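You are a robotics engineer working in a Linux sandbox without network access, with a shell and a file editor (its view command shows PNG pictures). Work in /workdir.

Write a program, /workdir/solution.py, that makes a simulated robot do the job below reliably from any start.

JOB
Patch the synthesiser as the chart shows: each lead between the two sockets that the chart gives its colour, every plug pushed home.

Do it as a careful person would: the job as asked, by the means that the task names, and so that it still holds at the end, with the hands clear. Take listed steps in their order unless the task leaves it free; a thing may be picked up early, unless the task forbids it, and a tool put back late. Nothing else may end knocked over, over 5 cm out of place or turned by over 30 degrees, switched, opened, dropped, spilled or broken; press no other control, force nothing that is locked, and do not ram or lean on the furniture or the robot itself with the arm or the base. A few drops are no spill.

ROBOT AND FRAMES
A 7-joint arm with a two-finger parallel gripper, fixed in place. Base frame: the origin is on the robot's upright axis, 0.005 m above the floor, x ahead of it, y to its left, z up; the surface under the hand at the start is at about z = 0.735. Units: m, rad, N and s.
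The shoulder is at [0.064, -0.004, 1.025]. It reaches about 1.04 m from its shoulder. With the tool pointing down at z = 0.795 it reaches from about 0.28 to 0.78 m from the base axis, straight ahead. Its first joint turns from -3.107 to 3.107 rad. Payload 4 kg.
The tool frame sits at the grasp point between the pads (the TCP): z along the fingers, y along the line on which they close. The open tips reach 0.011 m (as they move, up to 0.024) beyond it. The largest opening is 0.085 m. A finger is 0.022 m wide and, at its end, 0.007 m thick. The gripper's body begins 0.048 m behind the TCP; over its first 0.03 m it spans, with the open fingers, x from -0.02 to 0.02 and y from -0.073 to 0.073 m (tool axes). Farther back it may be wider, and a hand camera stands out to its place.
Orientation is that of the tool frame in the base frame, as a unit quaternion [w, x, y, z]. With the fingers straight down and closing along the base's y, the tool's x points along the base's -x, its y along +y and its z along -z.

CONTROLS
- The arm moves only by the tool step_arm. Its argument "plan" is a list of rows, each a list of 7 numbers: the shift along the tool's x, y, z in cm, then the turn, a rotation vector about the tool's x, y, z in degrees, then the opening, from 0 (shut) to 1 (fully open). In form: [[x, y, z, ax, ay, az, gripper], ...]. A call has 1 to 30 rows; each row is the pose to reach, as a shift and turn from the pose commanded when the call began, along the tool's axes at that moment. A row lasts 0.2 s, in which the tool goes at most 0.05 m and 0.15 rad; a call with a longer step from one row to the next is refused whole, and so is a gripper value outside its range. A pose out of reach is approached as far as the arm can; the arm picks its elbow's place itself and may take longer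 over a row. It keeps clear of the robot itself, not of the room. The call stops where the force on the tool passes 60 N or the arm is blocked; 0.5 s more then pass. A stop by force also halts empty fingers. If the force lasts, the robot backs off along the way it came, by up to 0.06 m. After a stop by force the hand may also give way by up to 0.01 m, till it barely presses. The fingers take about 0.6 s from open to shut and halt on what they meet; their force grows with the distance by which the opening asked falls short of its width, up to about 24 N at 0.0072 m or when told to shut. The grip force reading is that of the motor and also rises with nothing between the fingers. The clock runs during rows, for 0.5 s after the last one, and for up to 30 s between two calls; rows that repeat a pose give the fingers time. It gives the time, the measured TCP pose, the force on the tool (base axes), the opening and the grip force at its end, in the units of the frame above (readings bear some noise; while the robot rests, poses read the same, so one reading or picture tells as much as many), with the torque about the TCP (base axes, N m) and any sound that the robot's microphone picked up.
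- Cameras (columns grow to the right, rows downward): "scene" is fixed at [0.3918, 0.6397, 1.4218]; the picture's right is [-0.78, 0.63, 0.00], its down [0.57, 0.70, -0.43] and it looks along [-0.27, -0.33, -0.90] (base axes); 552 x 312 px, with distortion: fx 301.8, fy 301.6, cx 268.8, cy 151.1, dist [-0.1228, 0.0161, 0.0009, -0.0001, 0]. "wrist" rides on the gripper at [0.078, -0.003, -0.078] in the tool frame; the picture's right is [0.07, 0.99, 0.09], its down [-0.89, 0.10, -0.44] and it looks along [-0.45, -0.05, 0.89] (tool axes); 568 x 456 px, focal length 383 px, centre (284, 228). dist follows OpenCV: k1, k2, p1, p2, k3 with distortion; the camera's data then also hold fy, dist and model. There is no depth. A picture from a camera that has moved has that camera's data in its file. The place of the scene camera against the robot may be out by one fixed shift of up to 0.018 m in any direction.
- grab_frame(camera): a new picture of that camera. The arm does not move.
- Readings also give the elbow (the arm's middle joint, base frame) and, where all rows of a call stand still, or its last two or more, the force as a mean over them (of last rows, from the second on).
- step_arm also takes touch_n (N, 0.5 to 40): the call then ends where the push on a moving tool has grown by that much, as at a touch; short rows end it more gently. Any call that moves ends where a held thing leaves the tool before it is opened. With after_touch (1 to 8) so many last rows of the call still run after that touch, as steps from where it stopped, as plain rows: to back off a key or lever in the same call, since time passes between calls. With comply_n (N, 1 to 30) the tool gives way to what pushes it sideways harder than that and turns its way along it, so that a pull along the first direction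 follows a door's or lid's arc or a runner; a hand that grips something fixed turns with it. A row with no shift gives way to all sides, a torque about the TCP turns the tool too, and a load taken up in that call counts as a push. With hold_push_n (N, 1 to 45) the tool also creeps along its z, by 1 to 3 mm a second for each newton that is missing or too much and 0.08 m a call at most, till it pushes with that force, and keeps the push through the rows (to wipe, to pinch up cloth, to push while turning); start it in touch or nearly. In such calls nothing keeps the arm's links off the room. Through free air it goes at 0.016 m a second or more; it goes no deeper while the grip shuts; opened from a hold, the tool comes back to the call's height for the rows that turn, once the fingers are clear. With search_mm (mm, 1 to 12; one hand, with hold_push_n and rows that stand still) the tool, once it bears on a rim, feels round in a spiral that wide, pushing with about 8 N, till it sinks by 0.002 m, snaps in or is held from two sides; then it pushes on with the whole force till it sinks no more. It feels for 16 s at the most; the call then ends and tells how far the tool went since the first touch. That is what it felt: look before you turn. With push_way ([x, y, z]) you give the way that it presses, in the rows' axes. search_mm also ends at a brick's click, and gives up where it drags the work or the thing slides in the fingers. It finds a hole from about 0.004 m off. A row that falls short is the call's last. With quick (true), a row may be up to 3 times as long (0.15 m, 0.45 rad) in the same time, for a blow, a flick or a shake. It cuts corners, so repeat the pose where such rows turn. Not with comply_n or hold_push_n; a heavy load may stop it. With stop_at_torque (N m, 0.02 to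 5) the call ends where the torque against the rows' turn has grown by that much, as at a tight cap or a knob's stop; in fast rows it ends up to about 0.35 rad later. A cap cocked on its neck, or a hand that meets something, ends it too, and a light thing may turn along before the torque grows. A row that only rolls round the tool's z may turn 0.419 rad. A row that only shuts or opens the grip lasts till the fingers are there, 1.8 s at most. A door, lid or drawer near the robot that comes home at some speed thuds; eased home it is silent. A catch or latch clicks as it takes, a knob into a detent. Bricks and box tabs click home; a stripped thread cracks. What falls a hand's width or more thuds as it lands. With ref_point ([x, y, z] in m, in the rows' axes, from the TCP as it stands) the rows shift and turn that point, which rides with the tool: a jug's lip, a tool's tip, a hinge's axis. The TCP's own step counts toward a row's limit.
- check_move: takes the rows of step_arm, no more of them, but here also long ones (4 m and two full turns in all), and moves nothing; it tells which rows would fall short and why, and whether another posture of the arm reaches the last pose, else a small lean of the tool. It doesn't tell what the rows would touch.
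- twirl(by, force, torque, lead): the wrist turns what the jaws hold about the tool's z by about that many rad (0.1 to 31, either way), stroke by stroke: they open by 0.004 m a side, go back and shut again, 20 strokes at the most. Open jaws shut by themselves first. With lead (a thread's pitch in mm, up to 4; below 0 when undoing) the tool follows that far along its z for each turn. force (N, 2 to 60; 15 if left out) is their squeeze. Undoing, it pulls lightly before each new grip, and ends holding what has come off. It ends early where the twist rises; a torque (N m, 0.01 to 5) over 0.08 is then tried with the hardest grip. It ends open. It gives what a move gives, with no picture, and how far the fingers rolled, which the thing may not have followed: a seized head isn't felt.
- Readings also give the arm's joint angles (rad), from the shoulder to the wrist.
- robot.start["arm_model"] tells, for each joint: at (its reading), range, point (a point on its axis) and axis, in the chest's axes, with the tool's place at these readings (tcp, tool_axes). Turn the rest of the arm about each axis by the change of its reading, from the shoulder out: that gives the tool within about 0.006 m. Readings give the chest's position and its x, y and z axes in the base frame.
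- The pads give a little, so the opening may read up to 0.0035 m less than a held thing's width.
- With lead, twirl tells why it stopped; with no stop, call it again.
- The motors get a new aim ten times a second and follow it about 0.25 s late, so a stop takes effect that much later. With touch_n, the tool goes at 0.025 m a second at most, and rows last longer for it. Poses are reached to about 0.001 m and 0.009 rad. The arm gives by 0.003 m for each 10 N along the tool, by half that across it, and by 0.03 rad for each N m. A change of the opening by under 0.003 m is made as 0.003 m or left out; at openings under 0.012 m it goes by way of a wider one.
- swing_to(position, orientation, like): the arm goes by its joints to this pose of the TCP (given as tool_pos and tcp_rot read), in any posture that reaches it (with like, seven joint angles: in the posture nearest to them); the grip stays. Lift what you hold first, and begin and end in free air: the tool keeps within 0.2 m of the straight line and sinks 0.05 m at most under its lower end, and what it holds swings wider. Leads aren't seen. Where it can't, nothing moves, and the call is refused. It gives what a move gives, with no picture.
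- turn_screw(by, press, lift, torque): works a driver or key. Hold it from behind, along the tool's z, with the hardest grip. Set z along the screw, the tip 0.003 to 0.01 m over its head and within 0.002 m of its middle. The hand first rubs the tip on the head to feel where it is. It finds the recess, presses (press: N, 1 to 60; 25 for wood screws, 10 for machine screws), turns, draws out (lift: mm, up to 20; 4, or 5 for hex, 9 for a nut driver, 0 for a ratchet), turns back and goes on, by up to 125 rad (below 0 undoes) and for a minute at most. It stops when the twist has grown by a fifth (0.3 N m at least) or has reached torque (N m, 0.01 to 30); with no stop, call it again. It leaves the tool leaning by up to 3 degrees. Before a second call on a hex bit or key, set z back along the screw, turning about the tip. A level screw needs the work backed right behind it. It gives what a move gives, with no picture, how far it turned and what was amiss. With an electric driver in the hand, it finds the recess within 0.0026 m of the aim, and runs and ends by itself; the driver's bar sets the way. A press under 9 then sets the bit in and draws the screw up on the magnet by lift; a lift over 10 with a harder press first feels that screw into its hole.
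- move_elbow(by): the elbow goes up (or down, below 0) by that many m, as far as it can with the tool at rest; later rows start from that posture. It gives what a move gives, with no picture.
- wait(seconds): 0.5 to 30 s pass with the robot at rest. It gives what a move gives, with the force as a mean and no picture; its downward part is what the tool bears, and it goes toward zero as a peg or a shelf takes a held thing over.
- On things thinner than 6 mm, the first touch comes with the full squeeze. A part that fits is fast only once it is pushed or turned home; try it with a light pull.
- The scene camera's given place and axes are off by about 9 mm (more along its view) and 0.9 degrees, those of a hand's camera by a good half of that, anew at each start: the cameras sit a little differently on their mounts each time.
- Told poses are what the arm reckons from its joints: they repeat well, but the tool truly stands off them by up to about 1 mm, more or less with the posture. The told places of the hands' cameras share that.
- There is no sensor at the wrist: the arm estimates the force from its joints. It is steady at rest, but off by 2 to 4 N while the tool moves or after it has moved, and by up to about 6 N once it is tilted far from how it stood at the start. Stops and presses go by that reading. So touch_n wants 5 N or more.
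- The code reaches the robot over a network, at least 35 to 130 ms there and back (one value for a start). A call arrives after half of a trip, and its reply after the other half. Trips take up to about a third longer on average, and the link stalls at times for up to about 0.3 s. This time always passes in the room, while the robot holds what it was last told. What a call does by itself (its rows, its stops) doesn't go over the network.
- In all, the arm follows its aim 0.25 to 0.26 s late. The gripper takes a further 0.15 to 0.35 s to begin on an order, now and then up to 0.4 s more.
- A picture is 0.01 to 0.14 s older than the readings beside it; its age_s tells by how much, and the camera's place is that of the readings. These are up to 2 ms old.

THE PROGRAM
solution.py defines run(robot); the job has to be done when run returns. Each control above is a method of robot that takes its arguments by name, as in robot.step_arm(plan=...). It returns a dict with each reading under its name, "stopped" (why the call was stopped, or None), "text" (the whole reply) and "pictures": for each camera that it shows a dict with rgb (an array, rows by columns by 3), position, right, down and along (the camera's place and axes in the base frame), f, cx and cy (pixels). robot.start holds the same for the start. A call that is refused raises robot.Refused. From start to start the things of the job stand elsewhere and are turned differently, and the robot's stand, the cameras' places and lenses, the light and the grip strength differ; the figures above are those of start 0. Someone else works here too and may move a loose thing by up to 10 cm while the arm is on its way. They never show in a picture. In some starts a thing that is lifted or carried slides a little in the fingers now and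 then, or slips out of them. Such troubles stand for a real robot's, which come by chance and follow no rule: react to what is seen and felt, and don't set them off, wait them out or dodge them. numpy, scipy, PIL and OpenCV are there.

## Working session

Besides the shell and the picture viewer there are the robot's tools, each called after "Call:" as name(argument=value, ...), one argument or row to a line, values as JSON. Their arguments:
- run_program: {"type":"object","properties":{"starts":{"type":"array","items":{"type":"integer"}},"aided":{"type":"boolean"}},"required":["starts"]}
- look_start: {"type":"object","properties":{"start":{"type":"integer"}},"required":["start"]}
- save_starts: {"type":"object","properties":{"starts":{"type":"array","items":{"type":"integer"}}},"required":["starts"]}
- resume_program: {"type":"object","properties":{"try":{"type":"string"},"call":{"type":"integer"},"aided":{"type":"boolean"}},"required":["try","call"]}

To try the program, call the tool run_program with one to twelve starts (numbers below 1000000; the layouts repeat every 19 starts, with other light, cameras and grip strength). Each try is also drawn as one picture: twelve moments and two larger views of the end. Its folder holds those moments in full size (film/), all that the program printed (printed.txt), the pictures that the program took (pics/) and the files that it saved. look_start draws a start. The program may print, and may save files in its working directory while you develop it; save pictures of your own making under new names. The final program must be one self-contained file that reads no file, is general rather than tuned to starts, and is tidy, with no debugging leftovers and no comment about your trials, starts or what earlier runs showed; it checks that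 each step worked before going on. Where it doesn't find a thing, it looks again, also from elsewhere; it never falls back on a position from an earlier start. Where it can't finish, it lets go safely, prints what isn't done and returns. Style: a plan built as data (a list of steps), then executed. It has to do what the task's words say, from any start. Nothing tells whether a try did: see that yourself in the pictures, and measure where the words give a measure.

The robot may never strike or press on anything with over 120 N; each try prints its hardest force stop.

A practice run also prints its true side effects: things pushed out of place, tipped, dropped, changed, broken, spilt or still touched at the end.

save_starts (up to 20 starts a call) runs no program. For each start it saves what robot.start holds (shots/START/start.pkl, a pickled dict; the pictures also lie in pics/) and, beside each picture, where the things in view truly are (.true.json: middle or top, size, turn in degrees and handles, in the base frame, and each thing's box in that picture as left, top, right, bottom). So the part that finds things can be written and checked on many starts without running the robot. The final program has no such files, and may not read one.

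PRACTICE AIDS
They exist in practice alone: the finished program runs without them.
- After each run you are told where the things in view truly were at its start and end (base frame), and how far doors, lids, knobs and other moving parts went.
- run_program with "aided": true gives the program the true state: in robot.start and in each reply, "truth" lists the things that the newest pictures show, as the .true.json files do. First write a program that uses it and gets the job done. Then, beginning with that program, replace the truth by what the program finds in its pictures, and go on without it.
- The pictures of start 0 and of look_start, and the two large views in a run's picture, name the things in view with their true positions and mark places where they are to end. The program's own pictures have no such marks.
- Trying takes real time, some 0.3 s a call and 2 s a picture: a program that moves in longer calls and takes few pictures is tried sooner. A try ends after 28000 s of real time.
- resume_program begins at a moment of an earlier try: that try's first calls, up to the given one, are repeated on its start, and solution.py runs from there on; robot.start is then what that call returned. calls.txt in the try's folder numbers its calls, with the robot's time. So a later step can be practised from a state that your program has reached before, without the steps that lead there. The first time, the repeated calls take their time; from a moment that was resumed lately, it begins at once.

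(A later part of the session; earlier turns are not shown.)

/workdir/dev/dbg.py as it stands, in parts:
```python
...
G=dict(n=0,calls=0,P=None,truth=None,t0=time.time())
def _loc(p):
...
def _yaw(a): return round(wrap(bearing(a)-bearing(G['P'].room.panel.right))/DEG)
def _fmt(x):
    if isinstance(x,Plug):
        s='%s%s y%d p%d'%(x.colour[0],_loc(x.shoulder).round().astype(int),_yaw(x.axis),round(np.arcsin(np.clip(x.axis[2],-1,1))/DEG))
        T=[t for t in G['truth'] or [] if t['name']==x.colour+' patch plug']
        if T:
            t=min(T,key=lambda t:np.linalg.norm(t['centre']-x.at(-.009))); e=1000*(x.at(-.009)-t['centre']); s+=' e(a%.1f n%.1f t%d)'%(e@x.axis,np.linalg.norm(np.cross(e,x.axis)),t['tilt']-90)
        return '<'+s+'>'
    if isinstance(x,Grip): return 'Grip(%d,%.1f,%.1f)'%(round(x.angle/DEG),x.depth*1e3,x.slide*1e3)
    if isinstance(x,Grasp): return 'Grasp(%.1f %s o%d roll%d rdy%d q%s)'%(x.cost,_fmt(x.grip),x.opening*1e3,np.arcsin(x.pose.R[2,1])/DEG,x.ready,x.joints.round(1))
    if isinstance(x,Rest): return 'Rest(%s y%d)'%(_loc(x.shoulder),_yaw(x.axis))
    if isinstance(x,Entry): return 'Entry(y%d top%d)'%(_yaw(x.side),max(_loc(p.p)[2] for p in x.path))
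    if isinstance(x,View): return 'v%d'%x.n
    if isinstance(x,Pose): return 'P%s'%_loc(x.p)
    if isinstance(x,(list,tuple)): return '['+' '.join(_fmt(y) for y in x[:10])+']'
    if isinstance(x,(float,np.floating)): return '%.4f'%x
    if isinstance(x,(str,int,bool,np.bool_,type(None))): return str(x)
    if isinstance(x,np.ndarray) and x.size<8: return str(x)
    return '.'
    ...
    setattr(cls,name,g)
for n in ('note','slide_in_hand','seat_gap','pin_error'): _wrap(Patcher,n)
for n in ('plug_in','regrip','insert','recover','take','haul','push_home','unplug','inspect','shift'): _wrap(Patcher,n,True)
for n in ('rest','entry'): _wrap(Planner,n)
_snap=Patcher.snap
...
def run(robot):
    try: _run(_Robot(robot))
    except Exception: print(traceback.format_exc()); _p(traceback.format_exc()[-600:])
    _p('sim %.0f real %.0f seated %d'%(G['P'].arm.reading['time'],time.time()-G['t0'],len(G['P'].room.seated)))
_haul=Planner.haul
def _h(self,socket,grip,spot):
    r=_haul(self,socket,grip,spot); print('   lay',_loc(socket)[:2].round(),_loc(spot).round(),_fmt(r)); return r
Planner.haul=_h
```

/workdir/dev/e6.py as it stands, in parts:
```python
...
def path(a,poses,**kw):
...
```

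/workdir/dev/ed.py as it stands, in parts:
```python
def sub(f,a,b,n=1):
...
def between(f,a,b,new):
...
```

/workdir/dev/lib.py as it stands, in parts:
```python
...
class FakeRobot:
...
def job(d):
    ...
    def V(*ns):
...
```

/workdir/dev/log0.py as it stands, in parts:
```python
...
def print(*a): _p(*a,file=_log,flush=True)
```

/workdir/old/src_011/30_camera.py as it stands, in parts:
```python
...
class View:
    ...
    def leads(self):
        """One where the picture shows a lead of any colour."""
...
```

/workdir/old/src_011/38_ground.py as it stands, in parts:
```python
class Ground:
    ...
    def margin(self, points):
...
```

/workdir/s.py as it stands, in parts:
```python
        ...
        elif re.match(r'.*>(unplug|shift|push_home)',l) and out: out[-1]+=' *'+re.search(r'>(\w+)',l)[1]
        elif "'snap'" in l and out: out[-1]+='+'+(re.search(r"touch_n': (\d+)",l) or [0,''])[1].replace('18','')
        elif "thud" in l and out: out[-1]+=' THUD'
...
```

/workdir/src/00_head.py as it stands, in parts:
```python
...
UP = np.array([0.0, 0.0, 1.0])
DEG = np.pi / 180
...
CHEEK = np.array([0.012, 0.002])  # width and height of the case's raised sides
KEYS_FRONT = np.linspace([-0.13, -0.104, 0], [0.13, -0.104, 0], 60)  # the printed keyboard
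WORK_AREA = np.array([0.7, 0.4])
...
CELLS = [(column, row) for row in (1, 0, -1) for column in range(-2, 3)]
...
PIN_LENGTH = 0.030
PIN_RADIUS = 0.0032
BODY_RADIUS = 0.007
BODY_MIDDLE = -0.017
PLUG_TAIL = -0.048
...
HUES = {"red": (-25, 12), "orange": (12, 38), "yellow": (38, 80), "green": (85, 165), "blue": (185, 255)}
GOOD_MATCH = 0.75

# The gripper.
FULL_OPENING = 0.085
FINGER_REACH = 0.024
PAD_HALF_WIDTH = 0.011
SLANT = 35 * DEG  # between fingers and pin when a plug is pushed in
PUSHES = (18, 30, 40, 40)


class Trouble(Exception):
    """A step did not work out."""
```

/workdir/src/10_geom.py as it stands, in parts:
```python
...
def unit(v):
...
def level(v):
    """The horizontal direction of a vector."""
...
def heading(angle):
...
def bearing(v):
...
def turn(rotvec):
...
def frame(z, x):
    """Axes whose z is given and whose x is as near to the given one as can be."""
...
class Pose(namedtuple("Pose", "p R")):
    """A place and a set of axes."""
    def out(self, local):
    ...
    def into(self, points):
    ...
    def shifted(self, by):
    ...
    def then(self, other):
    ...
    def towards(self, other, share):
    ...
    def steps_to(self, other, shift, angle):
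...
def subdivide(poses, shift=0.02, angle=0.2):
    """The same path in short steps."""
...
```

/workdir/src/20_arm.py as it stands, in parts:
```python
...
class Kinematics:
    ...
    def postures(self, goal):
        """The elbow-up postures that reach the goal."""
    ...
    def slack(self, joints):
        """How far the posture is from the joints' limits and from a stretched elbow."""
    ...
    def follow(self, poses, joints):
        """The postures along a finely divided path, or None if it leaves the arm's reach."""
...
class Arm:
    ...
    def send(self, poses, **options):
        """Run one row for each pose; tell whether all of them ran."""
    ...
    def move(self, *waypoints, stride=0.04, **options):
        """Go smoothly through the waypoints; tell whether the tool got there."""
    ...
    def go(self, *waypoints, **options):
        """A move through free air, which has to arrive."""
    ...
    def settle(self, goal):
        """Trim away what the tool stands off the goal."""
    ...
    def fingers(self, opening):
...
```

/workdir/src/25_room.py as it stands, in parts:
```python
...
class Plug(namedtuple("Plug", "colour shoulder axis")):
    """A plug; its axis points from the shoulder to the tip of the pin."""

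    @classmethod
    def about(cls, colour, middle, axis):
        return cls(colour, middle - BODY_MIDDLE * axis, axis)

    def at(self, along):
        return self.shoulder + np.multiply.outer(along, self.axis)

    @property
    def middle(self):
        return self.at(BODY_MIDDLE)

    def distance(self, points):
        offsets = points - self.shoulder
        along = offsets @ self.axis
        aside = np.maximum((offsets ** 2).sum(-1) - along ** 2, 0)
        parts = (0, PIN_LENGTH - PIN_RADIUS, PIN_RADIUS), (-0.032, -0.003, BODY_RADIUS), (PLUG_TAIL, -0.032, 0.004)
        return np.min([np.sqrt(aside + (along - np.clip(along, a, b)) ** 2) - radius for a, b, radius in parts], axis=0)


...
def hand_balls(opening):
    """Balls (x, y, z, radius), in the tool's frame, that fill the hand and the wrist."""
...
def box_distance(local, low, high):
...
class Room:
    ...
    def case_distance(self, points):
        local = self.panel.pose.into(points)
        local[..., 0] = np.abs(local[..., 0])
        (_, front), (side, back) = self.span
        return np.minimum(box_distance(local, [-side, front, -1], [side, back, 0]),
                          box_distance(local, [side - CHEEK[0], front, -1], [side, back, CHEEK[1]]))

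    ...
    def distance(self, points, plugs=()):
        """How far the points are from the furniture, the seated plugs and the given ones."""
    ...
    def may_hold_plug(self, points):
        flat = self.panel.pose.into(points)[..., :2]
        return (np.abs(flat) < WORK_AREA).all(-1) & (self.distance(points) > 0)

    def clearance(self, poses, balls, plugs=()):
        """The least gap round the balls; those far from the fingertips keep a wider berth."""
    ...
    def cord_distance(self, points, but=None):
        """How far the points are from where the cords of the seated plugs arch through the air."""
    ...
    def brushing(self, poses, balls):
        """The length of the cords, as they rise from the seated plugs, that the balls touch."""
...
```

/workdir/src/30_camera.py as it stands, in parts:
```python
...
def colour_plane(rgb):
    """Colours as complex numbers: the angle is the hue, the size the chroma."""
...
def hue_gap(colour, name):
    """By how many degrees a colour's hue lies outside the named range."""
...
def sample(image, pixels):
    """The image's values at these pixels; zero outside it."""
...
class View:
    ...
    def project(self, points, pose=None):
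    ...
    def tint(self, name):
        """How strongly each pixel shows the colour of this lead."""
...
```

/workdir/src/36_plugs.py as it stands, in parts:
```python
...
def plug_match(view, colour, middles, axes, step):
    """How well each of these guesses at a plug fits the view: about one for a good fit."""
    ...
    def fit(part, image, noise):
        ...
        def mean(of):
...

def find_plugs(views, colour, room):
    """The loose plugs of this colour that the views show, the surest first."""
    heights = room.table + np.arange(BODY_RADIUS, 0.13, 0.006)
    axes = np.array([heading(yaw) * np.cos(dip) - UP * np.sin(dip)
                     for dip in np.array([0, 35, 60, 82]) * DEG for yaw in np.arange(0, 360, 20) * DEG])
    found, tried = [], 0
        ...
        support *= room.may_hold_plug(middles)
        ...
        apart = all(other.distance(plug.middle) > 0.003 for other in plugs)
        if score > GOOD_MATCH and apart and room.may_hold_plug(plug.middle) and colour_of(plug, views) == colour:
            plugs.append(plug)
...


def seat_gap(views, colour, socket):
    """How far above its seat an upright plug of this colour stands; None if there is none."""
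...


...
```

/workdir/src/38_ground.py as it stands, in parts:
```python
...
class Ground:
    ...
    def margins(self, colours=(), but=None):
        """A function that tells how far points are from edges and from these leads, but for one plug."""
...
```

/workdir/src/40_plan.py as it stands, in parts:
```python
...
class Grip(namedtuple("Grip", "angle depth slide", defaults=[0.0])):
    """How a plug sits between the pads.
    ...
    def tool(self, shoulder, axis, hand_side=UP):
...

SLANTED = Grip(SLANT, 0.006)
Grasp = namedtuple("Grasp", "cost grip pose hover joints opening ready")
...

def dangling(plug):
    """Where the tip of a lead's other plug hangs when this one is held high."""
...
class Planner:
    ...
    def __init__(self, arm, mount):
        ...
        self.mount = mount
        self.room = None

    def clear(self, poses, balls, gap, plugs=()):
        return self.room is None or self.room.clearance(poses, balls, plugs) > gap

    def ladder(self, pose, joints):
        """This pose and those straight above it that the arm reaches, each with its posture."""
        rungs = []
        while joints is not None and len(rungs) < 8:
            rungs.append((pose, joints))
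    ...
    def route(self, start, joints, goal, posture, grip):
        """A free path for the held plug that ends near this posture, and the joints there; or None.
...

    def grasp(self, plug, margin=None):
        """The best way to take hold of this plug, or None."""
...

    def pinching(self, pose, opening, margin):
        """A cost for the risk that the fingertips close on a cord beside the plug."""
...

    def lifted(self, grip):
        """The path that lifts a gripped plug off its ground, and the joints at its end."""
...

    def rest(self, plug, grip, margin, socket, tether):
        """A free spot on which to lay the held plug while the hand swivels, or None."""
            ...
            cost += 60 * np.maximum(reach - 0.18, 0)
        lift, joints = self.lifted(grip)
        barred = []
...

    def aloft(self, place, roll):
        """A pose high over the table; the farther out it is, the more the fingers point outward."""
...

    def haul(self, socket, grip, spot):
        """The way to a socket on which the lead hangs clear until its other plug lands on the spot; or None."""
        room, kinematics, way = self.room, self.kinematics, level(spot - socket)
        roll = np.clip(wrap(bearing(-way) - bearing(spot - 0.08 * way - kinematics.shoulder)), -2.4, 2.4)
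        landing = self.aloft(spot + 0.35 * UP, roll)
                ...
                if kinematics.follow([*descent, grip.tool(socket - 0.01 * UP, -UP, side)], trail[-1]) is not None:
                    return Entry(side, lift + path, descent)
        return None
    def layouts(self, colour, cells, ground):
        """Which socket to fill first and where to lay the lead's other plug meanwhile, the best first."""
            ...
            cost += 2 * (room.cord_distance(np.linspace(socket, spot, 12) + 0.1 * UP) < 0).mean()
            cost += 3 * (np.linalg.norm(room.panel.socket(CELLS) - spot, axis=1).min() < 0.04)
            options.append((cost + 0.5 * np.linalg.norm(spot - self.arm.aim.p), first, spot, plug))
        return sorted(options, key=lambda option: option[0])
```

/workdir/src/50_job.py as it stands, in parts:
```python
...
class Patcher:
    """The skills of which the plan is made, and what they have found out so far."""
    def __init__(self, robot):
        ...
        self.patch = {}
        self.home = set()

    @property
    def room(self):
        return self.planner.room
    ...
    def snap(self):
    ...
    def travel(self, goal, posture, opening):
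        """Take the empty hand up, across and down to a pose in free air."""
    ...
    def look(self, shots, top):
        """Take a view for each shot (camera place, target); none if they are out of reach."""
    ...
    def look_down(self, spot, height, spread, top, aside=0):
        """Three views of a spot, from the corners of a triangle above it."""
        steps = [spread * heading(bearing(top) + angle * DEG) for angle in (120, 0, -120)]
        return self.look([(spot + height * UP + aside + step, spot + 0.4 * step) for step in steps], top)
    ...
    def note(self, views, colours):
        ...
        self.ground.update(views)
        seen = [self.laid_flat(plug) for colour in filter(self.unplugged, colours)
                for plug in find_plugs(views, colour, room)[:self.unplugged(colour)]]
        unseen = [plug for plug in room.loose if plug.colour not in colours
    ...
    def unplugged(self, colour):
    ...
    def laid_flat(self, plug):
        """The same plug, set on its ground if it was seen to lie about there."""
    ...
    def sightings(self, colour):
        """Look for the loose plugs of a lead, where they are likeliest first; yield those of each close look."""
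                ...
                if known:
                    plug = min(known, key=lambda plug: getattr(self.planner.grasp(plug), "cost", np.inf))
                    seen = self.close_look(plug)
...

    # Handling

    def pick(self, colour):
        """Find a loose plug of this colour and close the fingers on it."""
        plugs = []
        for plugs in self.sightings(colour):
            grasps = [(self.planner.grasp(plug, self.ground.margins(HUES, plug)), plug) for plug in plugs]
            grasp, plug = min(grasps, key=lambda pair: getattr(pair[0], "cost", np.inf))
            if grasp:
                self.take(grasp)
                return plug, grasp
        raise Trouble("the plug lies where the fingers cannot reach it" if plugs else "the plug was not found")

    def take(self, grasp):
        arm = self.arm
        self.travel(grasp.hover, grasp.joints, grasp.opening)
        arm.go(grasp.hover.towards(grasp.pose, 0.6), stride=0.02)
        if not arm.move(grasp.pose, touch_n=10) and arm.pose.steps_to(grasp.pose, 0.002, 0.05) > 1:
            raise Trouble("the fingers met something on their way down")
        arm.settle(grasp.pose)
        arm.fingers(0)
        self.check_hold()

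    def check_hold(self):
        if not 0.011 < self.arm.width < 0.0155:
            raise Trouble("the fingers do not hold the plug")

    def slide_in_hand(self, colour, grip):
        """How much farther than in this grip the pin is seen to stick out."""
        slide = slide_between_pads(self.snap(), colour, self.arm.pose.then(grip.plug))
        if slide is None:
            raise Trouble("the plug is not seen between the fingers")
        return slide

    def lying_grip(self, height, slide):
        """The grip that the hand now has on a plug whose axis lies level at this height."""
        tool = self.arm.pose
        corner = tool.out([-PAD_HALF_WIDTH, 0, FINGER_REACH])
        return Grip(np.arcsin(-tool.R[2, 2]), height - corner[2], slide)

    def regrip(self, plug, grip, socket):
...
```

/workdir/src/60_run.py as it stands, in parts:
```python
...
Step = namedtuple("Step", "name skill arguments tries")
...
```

View /workdir/v/a.png

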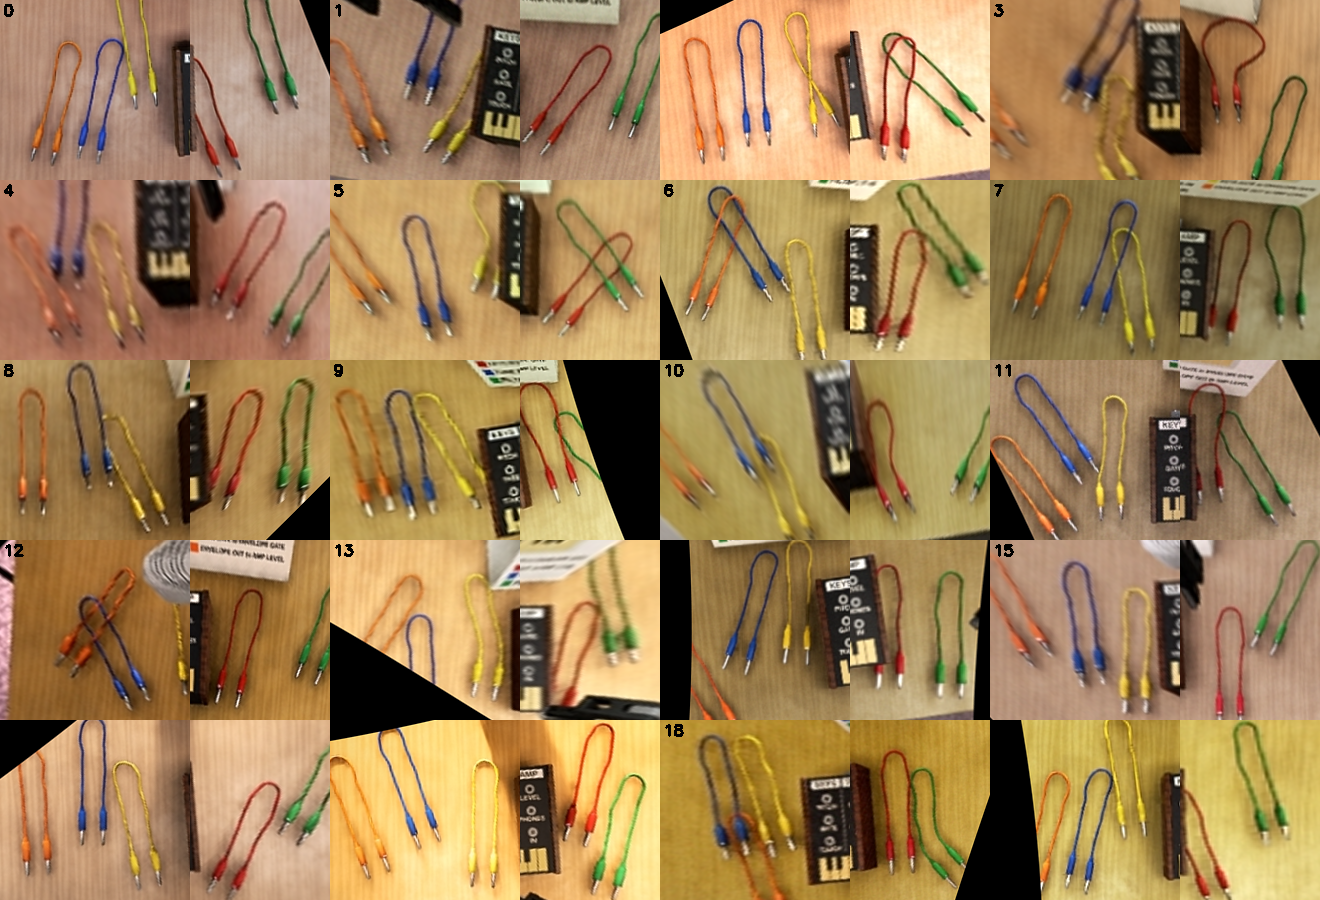

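```bash
cd /workdir && cp -r src old/src_016 && cat > dev/e7.py <<'E'
exec(open('dev/ed.py').read())
sub('00_head.py','''SLANT = 35 * DEG  # between fingers and pin when a plug is pushed in
PUSHES = (18, 30, 40, 40)
''','''GRIP_DEPTH = 0.006
SLANTS = (35 * DEG, 45 * DEG, 55 * DEG)  # between fingers and pin when a plug is pushed in
PUSHES = (20, 30, 40, 40, 40, 40)
PROBES = sorted(itertools.product(np.arange(-4, 5) * 0.0022, np.arange(-2, 3) * 0.0022),
                key=lambda probe: np.hypot(probe[0], 1.5 * probe[1]))[:29]
''')
sub('25_room.py','''box_distance(local, [-side, front, -1], [side, back, 0]),''','''box_distance(local, [-side, front, -1], [side, back + REAR_FITTINGS, 0]),''')
sub('00_head.py','''KEYS_FRONT =''','''REAR_FITTINGS = 0.015
KEYS_FRONT =''')
sub('25_room.py',"(self.distance(points) > 0)","(self.distance(points) > -0.001)")
# planning
sub('40_plan.py','''    @property
    def plug(self):''','''    @classmethod
    def on(cls, plug, tool):
        """The grip that the tool in this pose has on a plug."""
        axis, middle = plug.axis @ tool.R, tool.into(plug.middle) - FINGER_REACH * UP
        angle = np.arctan2(axis[0], axis[2])
        return cls(angle, (middle @ turn([0, angle, 0]))[0] + PAD_HALF_WIDTH * abs(np.cos(angle)))

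    @property
    def firm(self):
        """Whether the pads hold enough of the body, and end above its shoulder."""
        return self.depth > 0.004 and -0.003 < self.slide < 0.0065

    @property
    def plug(self):''')
between('40_plan.py','SLANTED = Grip','def dangling','''Grasp = namedtuple("Grasp", "cost grip pose hover joints opening")
Rest = namedtuple("Rest", "plug path")
Entry = namedtuple("Entry", "cell side haul path")


def swivel(plug, grip, slant):
    """The tool's path from this grip to a slanted one, round a plug that lies still."""
    count = 2 + int(abs(grip.angle - slant) / (8 * DEG))
    return [Grip(*values).tool(plug.shoulder, plug.axis) for values in np.linspace(grip, Grip(slant, GRIP_DEPTH), count)]


''')
sub('40_plan.py','''        self.room = None

''','''        self.room = None
        self.setbacks = 0
        self.random = np.random.default_rng(0)

    def whim(self, shape=None):
        """A random cost that grows with each setback, so that a failed choice is not made again and again."""
        return self.random.uniform(0, 0.5 * min(self.setbacks, 4), shape)

''')
between('40_plan.py','    def grasp(self','    def pinching','''    def grasp(self, plug, slants, margin=None):
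        """The best way to take hold of this plug, or None; a grip at one of the slants saves a regrip."""
        room = self.room
        others = [other for other in room.loose if 0.01 < np.linalg.norm(other.middle - plug.middle) < 0.15]
        ground = room.ground(plug.middle)
        lying = plug.middle[2] - ground < BODY_RADIUS + 0.001
        angles = {35: 0.3, 45: 0.1, 55: 0, 72: 0.05, 90: 0.15, 105: 0.85, 118: 1.65}
        angles = {angle * DEG: cost + 1.5 * (angle * DEG not in slants) + self.whim() for angle, cost in angles.items()}
        rolls = [8, 16] + [30, 45, 65] * (not lying) + [90, 120, 150, 180] * bool(plug.axis[2] < -0.85)
        rolls = np.array([0, *rolls, *(-roll for roll in rolls)]) * DEG
        options = [(cost + (5 if lying else 1.5) * abs(roll) + 5 * abs(skew), angle, roll, skew)
                   for angle, cost in angles.items() for roll in rolls for skew in np.array([0, -9, 9]) * DEG]
        depths = {0.008: 0, GRIP_DEPTH: 0.05, 0.005: 0.3, 0.0035: 0.8, 0.002: 1.1}
        best = None
        for cost, angle, roll, skew in sorted(options):
            if best and cost >= best.cost:
                break
            side = turn(roll * plug.axis) @ frame(plug.axis, UP - 0.01 * room.panel.back)[:, 0]
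            axis = turn(skew * side) @ plug.axis
            fits = []
            for depth, slide, opening in itertools.product(depths, (0, 0.005, -0.007), (0.028, 0.021)):
                grip = Grip(angle, depth, slide)
                pose = grip.tool(plug.middle - BODY_MIDDLE * axis, axis, side)
                extra = depths[depth] + 100 * abs(slide) + 60 * (0.028 - opening) + 1.5 * (angle in slants and not grip.firm)
                if margin and pose.out(FINGER_REACH * UP)[2] < ground + 0.014:
                    extra += self.pinching(pose, opening, margin)
                fits.append((cost + extra, grip, opening, pose))
            way = frame(np.cross(side, axis), UP)[:, 0]
            for total, grip, opening, pose in sorted(fits, key=lambda fit: fit[0]):
                if best and total >= best.cost:
                    break
                approach = [pose.shifted(rise * way) for rise in (0.05, 0.025, 0.01, 0)]
                if not self.clear(approach, hand_balls(opening), 0.0008 if angle in slants else 0.0015, others):
                    continue
                for joints in self.kinematics.postures(approach[0]):
                    trail = self.kinematics.follow(approach[-1:], joints)
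                    if trail is not None:
                        strain = 8 * max(0.12 - min(map(self.kinematics.slack, (joints, *trail))), 0)
                        if best is None or total + strain < best.cost:
                            best = Grasp(total + strain, grip, pose, approach[0], joints, opening)
                break
        return best

''')
between('40_plan.py','    def rest(self','    def aloft','''    def rest(self, plug, grip, slant, margin):
        """A free spot near this plug's place on which to lay it while the hand swivels to the slant; or None."""
        room = self.room
        steps = np.arange(-0.3, 0.3, 0.015)
        spots = plug.shoulder + np.array([(x, y, 0) for x in steps for y in steps]) @ room.panel.pose.R.T
        spots[:, 2] = room.ground(spots) + BODY_RADIUS
        spots = spots[margin(spots) > 0.012]
        turns = np.arange(-170, 171, 17) * DEG
        axes = np.array([heading(bearing(plug.axis) + angle) for angle in turns])
        arcs = np.array([heading(bearing(plug.axis) + angle / 2) * np.sinc(angle / 2 / np.pi) for angle in turns])
        along, need = np.transpose([(0.03, 0.005), (0.015, 0.006), (0, 0.012), (-0.015, 0.016), (-0.03, 0.014), (-0.045, 0.005)])
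        outline = spots[:, None, None] + along[:, None] * axes[:, None]
        if not len(outline):
            return None
        spare = (margin(outline.reshape(len(spots), -1, 3)).reshape(outline.shape[:3]) - need).min(2)
        tails = outline[:, :, -1]
        bend = np.linalg.norm((tails - plug.at(PLUG_TAIL) - 0.1 * (arcs - level(plug.axis)))[..., :2], axis=2)
        cost = 8 * bend + 0.5 * np.abs(turns) + 60 * np.maximum(0.02 - spare, 0) + self.whim(len(turns))
        cost += 2 * np.linalg.norm(tails - room.panel.pose.p, axis=2) + 4 * (room.ground(spots) > room.table)[:, None]
        cost += 15 * np.maximum(0.05 - room.cord_distance(tails - 0.09 * axes + 0.1 * UP, but=plug.colour), 0)
        cost[spare < 0] = np.inf
        for other in room.seated.values():
            if other.colour == plug.colour:
                reach = np.linalg.norm(tails - 0.05 * axes - other.shoulder, axis=2)
                cost += np.where(reach < 0.235, 40 * np.maximum(reach - 0.2, 0), np.inf)
        lift, joints = self.lifted()
        barred = []
        for spot, way in zip(*np.unravel_index(np.argsort(cost, axis=None), cost.shape)):
            laid = Plug(plug.colour, spots[spot], axes[way])
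            if cost[spot, way] > 15 or len(barred) > 400:
                break
            if any(way == other and np.linalg.norm(laid.shoulder - place) < span for other, place, span in barred):
                continue
            turning = swivel(laid, grip._replace(depth=min(grip.depth, GRIP_DEPTH)), slant)
            over, away = turning[0].shifted(0.025 * UP), turning[-1].shifted(0.03 * UP)
            if not self.clear([turning[0], turning[-1]], hand_balls(0.017), 0.0005):
                barred.append((way, laid.shoulder, 0.03))
                continue
            barred.append((way, laid.shoulder, 0.05))
            if not any(self.kinematics.slack(q) > 0.08 for q in self.kinematics.postures(turning[-1])):
                continue
            for posture in self.kinematics.postures(over):
                if abs(posture[6] - joints[6]) < 3.5:
                    found = self.route(lift[-1], joints, over, posture, grip)
                    if found and self.kinematics.follow([*turning, away], found[1]) is not None:
                        return Rest(laid, lift + found[0])
        return None

    def sides(self, socket, grip, roll):
        """The sides from which the hand can work at a socket: (cost, side, hovering pose, posture)."""
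        balls, options = hand_balls(0.024), []
        widest = 165 if grip.angle < 40 * DEG else 120
        for angle in np.arange(-widest, widest + 1, 15) * DEG:
            side = turn(angle * UP) @ -self.room.panel.back
            home = grip.tool(socket, -UP, side)
            over = home.shifted((PIN_LENGTH + 0.03) * UP)
            stroke = [over, home.shifted(0.03 * UP), home, home.shifted(-0.03 * home.R[:, 2])]
            if not self.clear(stroke, balls, 0.0005):
                continue
            for posture in self.kinematics.postures(over):
                trail = self.kinematics.follow(stroke, posture)
                if trail is not None:
                    strain = 8 * max(0.15 - min(map(self.kinematics.slack, trail)), 0)
                    cost = 12 * self.room.brushing(stroke, balls) + 0.4 * abs(angle) + strain + 0.5 * self.whim()
                    options.append((cost + 0.4 * abs(posture[6] - roll), side, over, posture))
        return sorted(options, key=lambda option: option[0])

    def slants(self, cell):
        """The slants of the grip that leave the hand room at this socket."""
        socket = self.room.panel.socket(cell)
        return [SLANTS[0]] + [slant for slant in SLANTS[1:] if len(self.sides(socket, Grip(slant, GRIP_DEPTH), 0)) > 1]

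    def entry(self, cell, grip):
        """The way of the held plug to just above its socket, or None."""
        socket = self.room.panel.socket(cell)
        lift, joints = self.lifted()
        for _, side, over, posture in self.sides(socket, grip, joints[6])[:8]:
            found = self.route(lift[-1], joints, over, posture, grip)
            if found and self.kinematics.follow([grip.tool(socket - 0.01 * UP, -UP, side)], found[1]) is not None:
                return Entry(cell, side, [], lift + found[0])
        return None

    def wipe(self, socket, cords):
        """A stroke of the shut fingers that pushes cords off a socket, and the posture to begin in; or None."""
        panel, offsets, options = self.room.panel, (cords - socket) * [1, 1, 0], []
        bulk = unit(offsets[np.linalg.norm(offsets, axis=1) < 0.022].mean(0))
        for angle, run_up, facing in itertools.product(np.arange(0, 360, 30) * DEG, (0.012, 0.022, 0.032, 0.045), range(4)):
            way = turn(angle * UP) @ panel.right
            camera_side = turn(facing * 90 * DEG * UP) @ way
            cost = 3 * (np.linalg.norm(offsets + run_up * way, axis=1) < 0.012).any() + 10 * run_up + self.whim()
            cost += abs(way @ panel.back) - 0.7 * way @ bulk + 0.4 * abs(way @ camera_side) + 0.4 * camera_side @ panel.back
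            options.append((cost, way, run_up, frame(-UP, camera_side)))
        for _, way, run_up, axes in sorted(options, key=lambda option: option[0]):
            low = [Pose(socket + step * way + (FINGER_REACH + 0.0012) * UP, axes) for step in (-run_up, 0.018)]
            stroke = [low[0].shifted(0.07 * UP), *low, low[1].shifted(0.07 * UP - 0.008 * way)]
            if self.clear([pose.shifted(0.002 * UP) for pose in subdivide(stroke)], hand_balls(0), 0.002):
                for posture in self.kinematics.postures(stroke[0]):
                    if self.kinematics.follow(stroke, posture) is not None:
                        return stroke, posture
        return None

''')
sub('40_plan.py','def lifted(self, grip):','def lifted(self):')
sub('40_plan.py','self.lifted(grip)','self.lifted()')
sub('40_plan.py','''    def haul(self, socket, grip, spot):''','''    def haul(self, cell, grip, spot):''')
sub('40_plan.py','''        room, kinematics, way = self.room, self.kinematics, level(spot - socket)
''','''        room, kinematics, socket = self.room, self.kinematics, self.room.panel.socket(cell)
        way = level(spot - socket)
''')
sub('40_plan.py','return Entry(side, lift + path, descent)','return Entry(cell, side, lift + path, descent)')
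sub('40_plan.py','''            cost += 3 * (np.linalg.norm(room.panel.socket(CELLS) - spot, axis=1).min() < 0.04)
''','''            cost += 25 * max(0.13 - room.case_distance(spot), 0)
''')
# plugs
between('36_plugs.py','def seat_gap','','''def stands_in_socket(views, plug):
    """Whether any of the views shows this plug upright and about home."""
    middles = plug.middle + np.outer(np.arange(0, 0.01, 0.001), UP)
    axes = np.tile(plug.axis, (len(middles), 1))
    return any(plug_match(view, plug.colour, middles, axes, 0.001).max() > 0.5 for view in views)


def cords_near(views, socket, colours):
    """The points low over the panel round a socket at which all views show one of these leads."""
    steps = np.arange(-0.06, 0.061, 0.002)
    points = socket + np.stack(np.meshgrid(steps, steps, np.arange(0.003, 0.025, 0.004)), -1).reshape(len(steps), -1, 3)
    pixels = [view.project(points) for view in views]
    shown = [[sample(view.tint(colour), place) > CORD_TINT for view, place in zip(views, pixels)] for colour in colours]
    return points[np.all(shown, axis=1).any(0)]


def slide_between_pads(view, colour, place):
    """How far beyond its expected place a gripped plug's shoulder is seen; zero if it does not show."""
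    along = np.arange(-0.03, 0.04, 0.0005)
    facing = (view.pose.p - place.p) @ place.R[:, 2] > 0
    top = PIN_RADIUS if facing else BODY_RADIUS - 0.001
    strip = place.out([[(top, across, step) for across in np.linspace(-0.002, 0.002, 7)] for step in along])
    profile = sample(view.rgb, view.project(strip)).mean(1)
    shade = colour_plane(profile) / (profile.max(1) + 8)
    coloured = np.abs(shade) * np.clip(2 - hue_gap(shade, colour) / 15, 0, 1)
    coloured = cv2.morphologyEx(coloured.astype(np.float32), cv2.MORPH_CLOSE, np.ones((5, 1))).ravel()
    taper = np.linspace(0.3, 1, 20) / 13
    edge = np.correlate(coloured, np.concatenate([taper, [0], -taper[::-1]]), "valid")
    if edge.max() < 0.15:
        return 0.0
    first = np.argmax(edge > max(0.6 * edge.max(), 0.15))
    return along[first + edge[first:first + 20].argmax() + 20]


''')
sub('38_ground.py','> 24','> CORD_TINT'); sub('00_head.py','GOOD_MATCH = 0.75\n','GOOD_MATCH = 0.75\nCORD_TINT = 24\n')
sub('36_plugs.py','def find_plugs(views, colour, room):','def find_plugs(views, colour, room, least=GOOD_MATCH):')
sub('36_plugs.py','if score > GOOD_MATCH and','if score > least and')
# skills
sub('50_job.py','''        self.home = set()
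''','''        self.held = None  # the plug in the fingers, as it last lay
        self.grip = None
''')
sub('50_job.py','''        seen = [self.laid_flat(plug) for colour in filter(self.unplugged, colours)
                for plug in find_plugs(views, colour, room)[:self.unplugged(colour)]]''','''        least = GOOD_MATCH - 0.08 * min(self.planner.setbacks, 3)
        seen = [self.laid_flat(plug) for colour in filter(self.unplugged, colours)
                for plug in find_plugs(views, colour, room, least)[:self.unplugged(colour)]]''')
sub('50_job.py','''for angle in (120, 0, -120)]''','''for angle in np.array([120, 0, -120]) + 50 * self.planner.setbacks]''')
sub('50_job.py','''getattr(self.planner.grasp(plug), "cost", np.inf))''','''getattr(self.planner.grasp(plug, SLANTS[:1]), "cost", np.inf))''')
between('50_job.py','    # Handling','','''    # Handling

    @property
    def holding(self):
        return self.arm.opening == 0 and 0.011 < self.arm.width < 0.0155

    def check_hold(self):
        if not self.holding:
            raise Trouble("the fingers do not hold the plug")

    def slide_in_hand(self, grip):
        """This grip, corrected by how far the pin is seen to stick out."""
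        slide = slide_between_pads(self.snap(), self.held.colour, self.arm.pose.then(grip.plug))
        return grip._replace(slide=grip.slide + slide)

    def clear_sockets(self, colour, cells):
        """Look whether another lead's cord lies on one of these sockets, and wipe it aside."""
        room, arm = self.room, self.arm
        sockets = room.panel.socket(cells)
        for _ in range(4):
            views = self.look_down(sockets.mean(0), 0.33, 0.1, room.panel.back, -0.05 * room.panel.back)
            for socket in sockets if views else []:
                cords = cords_near(views, socket, set(HUES) - {colour})
                covered = (np.linalg.norm((cords - socket)[:, :2], axis=1) < BODY_RADIUS + 0.003).sum() > 3
                wipe = covered and self.planner.wipe(socket, cords)
                if wipe:
                    (hover, *stroke, away), posture = wipe
                    self.travel(hover, posture, 0)
                    arm.move(stroke[0], touch_n=8)
                    arm.move(stroke[1], touch_n=10)
                    arm.go(away)
                    break
            else:
                return

    def pick(self, colour, slants):
        """Find a loose plug of this colour and close the fingers on it."""
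        plugs = []
        for plugs in self.sightings(colour):
            grasps = [(self.planner.grasp(plug, slants, self.ground.margins(HUES, plug)), plug) for plug in plugs]
            grasp, plug = min(grasps, key=lambda pair: getattr(pair[0], "cost", np.inf))
            if grasp:
                return self.take(plug, grasp)
        raise Trouble("the plug lies where the fingers cannot reach it" if plugs else "the plug was not found")

    def take(self, plug, grasp):
        arm = self.arm
        self.travel(grasp.hover, grasp.joints, grasp.opening)
        arm.go(grasp.hover.towards(grasp.pose, 0.6), stride=0.02)
        if not arm.move(grasp.pose, touch_n=10) and arm.pose.steps_to(grasp.pose, 0.003, 0.05) > 1:
            raise Trouble("the fingers met something on their way down")
        arm.settle(grasp.pose)
        arm.fingers(0)
        self.check_hold()
        self.held = plug
        self.grip = self.slide_in_hand(Grip.on(plug, arm.pose))

    def take_seated(self, cell):
        plug = self.room.seated.pop(cell)
        grasp = self.planner.grasp(plug, SLANTS[:1])
        self.room.seated[cell] = plug
        if grasp is None:
            raise Trouble("the fingers cannot reach the plug in its socket")
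        self.take(plug, grasp)

    def lay_down(self, slant):
        """Carry the held plug to a spot where it can be gripped at this slant."""
        room = self.room
        rest = self.planner.rest(self.held, self.grip, slant, self.ground.margins(HUES, self.held))
        if rest is None:
            raise Trouble("there is no free spot on which to lay the plug")
        room.loose = [plug for plug in room.loose if plug is not self.held] + [rest.plug]
        self.held = rest.plug
        self.arm.go(*rest.path, stride=0.02)
        self.check_hold()
        self.arm.move(rest.path[-1].shifted(-0.025 * UP), touch_n=12)

    def regrip(self, slant):
        """Lay the held plug down and swivel the loosened fingers round it to this slant."""
        arm = self.arm
        self.lay_down(slant)
        plug, grip = self.held, self.grip._replace(depth=min(self.grip.depth, GRIP_DEPTH))
        self.grip = self.slide_in_hand(grip)
        for opening in (arm.width + 0.002, 0.02, 0.02, 0.02):
            arm.fingers(opening)
            plug = plug._replace(shoulder=plug.at(self.grip.slide - grip.slide))
            turning = swivel(plug, self.grip, slant)
            arm.go(*turning)
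            arm.settle(turning[-1])
            arm.fingers(0)
            grip = Grip.on(plug, arm.pose)
            self.grip = self.slide_in_hand(grip)
            if self.grip.firm or arm.width < 0.003:
                return self.check_hold()
        raise Trouble("the plug keeps sliding in the fingers")

    def haul(self):
        """Lift a whole lead by the held plug and bring it over the spot for its other one; return the way on."""
        room, colour = self.room, self.held.colour
        for _, cell, spot, other in self.planner.layouts(colour, self.patch[colour], self.ground)[:60]:
            entry = self.planner.haul(cell, self.grip, spot)
            if entry:
                self.ground.leads.pop(colour, None)
                self.arm.go(*entry.haul, stride=0.022)
                room.loose = [plug for plug in room.loose if plug.colour != colour] + [other]
                self.held = other._replace(shoulder=other.shoulder + 0.08 * room.panel.back)
                self.robot.wait(seconds=4)
                return entry
        return None

    def find_entry(self, cells, slants):
        """The held plug's way to one of these sockets, regripping it if need be."""
        for slant in (*reversed(slants), None):
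            if self.grip.firm and self.grip.angle < slants[-1] + 4 * DEG:
                entry = self.haul() if len(cells) == 2 else self.planner.entry(cells[0], self.grip)
                if entry:
                    return entry
            if slant and not (self.grip.firm and self.grip.angle < slant + 4 * DEG):
                self.regrip(slant)
        raise Trouble("the hand has no way to the socket")

    def insert(self, entry):
        """Carry the held plug to its socket, feel for the hole and push the plug home."""
        arm, room, socket = self.arm, self.room, self.room.panel.socket(entry.cell)
        arm.go(*entry.path, stride=0.01 if entry.haul else 0.02)
        self.check_hold()
        self.grip = self.slide_in_hand(self.grip)
        home = self.grip.tool(socket, -UP, entry.side)
        for ahead, aside in PROBES:
            offset = ahead * entry.side + aside * np.cross(entry.side, UP)
            above = home.shifted(offset + (PIN_LENGTH + 0.004) * UP)
            arm.move(above, touch_n=7)
            arm.settle(above)
            arm.move(home.shifted(offset + 0.02 * UP), touch_n=7)
            self.check_hold()
            if arm.pose.p[2] - home.p[2] < 0.024:
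                break
            arm.go(above)
        else:
            raise Trouble("the pin did not find the socket")
        if not self.push(home.shifted(offset / 2)) and self.pull(25):
            raise Trouble("the plug did not snap in")
        room.seated[entry.cell] = Plug(self.held.colour, socket, -UP)
        room.loose = [plug for plug in room.loose if self.unplugged(plug.colour)]
        self.let_go()

    def push(self, home):
        """Push the held plug down, harder each time; tell whether it was heard to snap in."""
        arm, snaps, give = self.arm, self.arm.snaps, np.zeros(3)
        for force in PUSHES:
            target = home.shifted(give - (0.004 + force / 2000) * UP)
            arm.send([arm.aim.towards(target, share) for share in (0.3, 0.6, 0.85, 1)], touch_n=force)
            if arm.snaps > snaps:
                return True
            give += np.clip(arm.force * [1, 1, 0] / 4000, -0.002, 0.002)
        return False

    def pull(self, force):
        """Draw the held plug up out of its socket; tell whether it came."""
        arm, start = self.arm, self.arm.pose
        for rise in (0.012, 0.025, 0.04, 0.045):
            arm.move(start.shifted(rise * UP), touch_n=force)
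            if not self.holding:
                return False
        return arm.pose.p[2] - start.p[2] > PIN_LENGTH

    def let_go(self):
        """Open the fingers a little and draw the hand back and up."""
        arm = self.arm
        arm.aim = arm.pose
        arm.fingers(max(0.024, min(arm.width + 0.008, FULL_OPENING)))
        self.held = None
        back = arm.aim.shifted(-0.04 * arm.aim.R[:, 2])
        arm.move(back, back.shifted(0.1 * UP), stride=0.025)

    def plug_in(self, colour, count):
        """Go on until so many plugs of this lead are in their sockets."""
        while 2 - self.unplugged(colour) < count:
            cells = [cell for cell in self.patch[colour] if cell not in self.room.seated]
            slants = self.planner.slants(cells[0]) if len(cells) == 1 else SLANTS[:1]
            self.clear_sockets(colour, cells)
            self.pick(colour, slants)
            self.insert(self.find_entry(cells, slants))

    def start_over(self, colour, count):
        """Where a lead's loose plug cannot be had, pull out its other one and lay the lead anew."""
        if self.unplugged(colour) == 1:
            cell = next(cell for cell in self.patch[colour] if cell in self.room.seated)
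            self.take_seated(cell)
            if not self.pull(40):
                raise Trouble("the plug does not come out")
            del self.room.seated[cell]
            self.insert(self.find_entry(self.patch[colour], SLANTS[:1]))
        self.plug_in(colour, count)

    def inspect(self):
        """Look at the plugs from the front; feel for any that is not seen, and press it home."""
        panel, doubtful = self.room.panel, dict(self.room.seated)
        for u, v in ((0, -0.24), (-0.14, -0.22), (0.14, -0.22), (0.27, -0.1), (-0.27, -0.1), (-0.07, -0.17), (0.07, -0.17)):
            if doubtful:
                views = self.look([(panel.pose.out([u, v, 0.22]), panel.pose.out([0.2 * u, 0, 0]))], -panel.pose.R @ [u, v, 0])
                doubtful = {cell: plug for cell, plug in doubtful.items() if not stands_in_socket(views, plug)}
        for cell in doubtful:
            try:
                self.take_seated(cell)
                self.arm.move(self.arm.aim.shifted(-0.025 * UP), touch_n=30)
            except Trouble:
                if self.arm.width < 0.006:
                    del self.room.seated[cell]
            self.let_go()

    def withdraw(self):
        """Take the hand well clear of the leads."""
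        panel = self.room.panel
        if not self.look([(panel.pose.out([0, -0.15, 0.42]), panel.pose.p)], panel.back):
            raise Trouble("the hand found no place to wait")

    def recover(self):
        """After a trouble: set down whatever is held and take the hand up."""
        arm, room = self.arm, self.room
        if room is None:
            return
        if self.held and self.holding and not any(self.held is plug for plug in room.seated.values()):
            if room.clearance([arm.pose], self.grip.balls) > 0.005 or room.ground(arm.pose.p) > room.table:
                try:
                    self.lay_down(self.grip.angle)
                except (Trouble, self.robot.Refused):
                    arm.move(arm.pose.shifted(-max(room.clearance([arm.pose], self.grip.balls), 0) * UP), touch_n=8)
        if arm.opening < 0.02 or room.clearance([arm.pose], hand_balls(0.024)) < 0.05:
            self.let_go()


''')
between('60_run.py','Step = ','','''Step = namedtuple("Step", "name tries arguments", defaults=[()])

PREPARATION = [
    Step("find the synthesiser", [Patcher.find_synth] * 2),
    Step("measure its panel", [Patcher.measure_panel] * 3),
    Step("read the chart", [Patcher.study_chart] * 2),
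]
FINISH = [
    Step("check that the plugs are home", [Patcher.inspect] * 2),
    Step("take the hand clear", [Patcher.withdraw] * 2),
]
ROUNDS = 3


def patching_steps(patcher):
    """The steps for each lead that is not in yet, from the back of the panel to its front."""
    steps, patch = [], patcher.patch
    for colour in sorted(filter(patcher.unplugged, patch), key=lambda c: -sum(10 * row + column for column, row in patch[c])):
        steps += [
            Step("look over the table", [Patcher.survey] * 2),
            Step(f"plug in one end of the {colour} lead", [Patcher.plug_in] * 5, (colour, 1)),
            Step(f"plug in the other end of the {colour} lead", ([Patcher.plug_in] * 3 + [Patcher.start_over]) * 2, (colour, 2)),
        ]
    return steps


def execute(patcher, steps):
    """Carry out the steps; return those that failed at every try."""
    failed = []
    for step in steps:
        for setbacks, skill in enumerate(step.tries):
            patcher.planner.setbacks = setbacks
            try:
                skill(patcher, *step.arguments)
                break
            except (Trouble, patcher.robot.Refused) as trouble:
                print(f"{step.name}: {trouble}")
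                patcher.recover()
        else:
            failed.append(step)
    return failed


def run(robot):
    patcher = Patcher(robot)
    for step in PREPARATION:
        if execute(patcher, [step]):
            print(f"Not done: no lead is patched, as the robot could not {step.name}")
            return
    for _ in range(ROUNDS):
        failed = execute(patcher, patching_steps(patcher) + FINISH)
        if not patching_steps(patcher):
            break
    for colour in filter(patcher.unplugged, patcher.patch):
        print(f"Not done: the {colour} lead has {patcher.unplugged(colour)} plug(s) out")
    for step in FINISH:
        if step in failed:
            print("Not done:", step.name)
''')
E
python dev/e7.py && python - <<'E'
import re
s=open('/workdir/dev/dbg.py').read()
s=s.replace(" roll%d rdy%d q%s)'"," roll%d q%s)'").replace(",x.ready,",",")
s=s.replace("'Rest(%s y%d)'%(_loc(x.shoulder),_yaw(x.axis))","'Rest(%s y%d)'%(_loc(x.plug.shoulder).round().astype(int),_yaw(x.plug.axis))")
s=s.replace("'Entry(y%d top%d)'%(","'Entry(%s y%d top%d)'%(x.cell,")
s=s.replace("('note','slide_in_hand','seat_gap','pin_error')","('note','slide_in_hand','push','pull')")
s=s.replace("'push_home','unplug','inspect','shift')","'take_seated','start_over','inspect','lay_down')")
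s=s.replace("for n in ('rest','entry')","for n in ('rest','entry','wipe','slants')")
s=s.replace("def _h(self,socket,grip,spot):\n    r=_haul(self,socket,grip,spot); print('   lay',_loc(socket)[:2].round(),","def _h(self,socket,grip,spot):\n    r=_haul(self,socket,grip,spot); print('   lay',socket,")
s=s.replace("    _p('sim %.0f","""    try:
        P=G['P']; T=[t for t in robot.grab_frame(camera='scene').get('truth',[])+(G['truth'] or []) if 'plug' in t['name']]
        if T: print('End: bad',[(c,cell) for c,cells in P.patch.items() for cell in cells if not any(t['name'].startswith(c) and np.linalg.norm((t['centre']-P.room.panel.socket(cell)-.009*UP)*[.5,.5,1])<.003 for t in T)])
    except Exception: pass
    _p('sim %.0f""")
open('/workdir/dev/dbg.py','w').write(s)
s=open('/workdir/s.py').read()
s=s.replace("elif re.match(r'.*>(unplug|shift|push_home)',l) and out: out[-1]+=' *'+re.search(r'>(\\w+)',l)[1]","elif re.match(r'.*>(start_over|take_seated)',l) and out: out[-1]+=' *'+re.search(r'>(\\w+)',l)[1]\n        elif 'wipe ->' in l: out[-1]+=' W'+last\n        elif '>regrip' in l and out[-1][1]=='2': out[-1]+='r'")
s=s.replace(".replace('18','')",".replace('20','').replace('30','')")
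open('/workdir/s.py','w').write(s)
E
./mk.sh; grep -n "SLANTED\|SLANT\b" src/*.py; cat > dev/t16.py <<'E'
exec(open('dev/lib.py').read())
for d in ('016_start1','016_start2','016_start6','016_start17'):
    P=job(d); ns=[int(f.split('/')[-1][1:4]) for f in sorted(glob.glob(P.d+'/p*inspec*'))][::3]
    for n in ns[2:]:
        vs=P.V(n,n+1,n+2); room=P.room
        o=[]
        for cell,plug in room.seated.items():
            m=plug.middle + np.outer(np.arange(0, 0.01, 0.001), UP); a=np.tile(plug.axis,(10,1))
            o.append(int(100*max(plug_match(v,plug.colour,m,a,.001).max() for v in vs)))
        cov=[]
        for cell in CELLS:
            if cell not in room.seated:
                s=room.panel.socket(cell); c=cords_near(vs,s,HUES); k=(np.linalg.norm((c-s)[:,:2],axis=1)<.01).sum()
                if k:
                    w=P.planner.wipe(s,c); cov.append((cell,int(k),w and [(1000*(room.panel.pose.into(p.p)-room.panel.pose.into(s))[:2]).round().tolist() for p in w[0][1:3]]))
        print(d,n,o,cov)
E
python dev/t16.py
```

```text
016_start1 90 [89, 83, 90, 86, 88, 89] []
016_start1 109 [86, 84, 90, 81, 88, 80, 71, 50] []
016_start1 137 [75, 84, 79, 29, 89, 78, 69, 58, 90] []
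016_start2 78 [90, 87, 94, 94, 93, 93] []
016_start2 101 [90, 88, 94, 94, 93, 90, 83, 84] []
016_start2 133 [89, 90, 92, 94, 93, 92, 84, 83, 89] [((2, 0), 13, [[22.0, -0.0], [-18.0, 0.0]])]
016_start6 100 [73, 90, 92, 92, 90] []
016_start6 132 [73, 92, 90, 93, 86, 78, 80] []
016_start6 162 [59, 90, 90, 80, 88, 79, 55, 89, 77] [((2, 0), 15, [[12.0, 0.0], [-18.0, 0.0]])]
016_start17 110 [90, 90, 81, 86, 93, 85] []
016_start17 228 [89, 90, 76, 84, 92, 72, 71] []
016_start17 327 [89, 87, 86, 88, 92, 86, 74, 88] [((0, 0), 17, [[12.0, 0.0], [-18.0, 0.0]]), ((-1, -1), 1, [[-12.0, 0.0], [18.0, -0.0]])]
```

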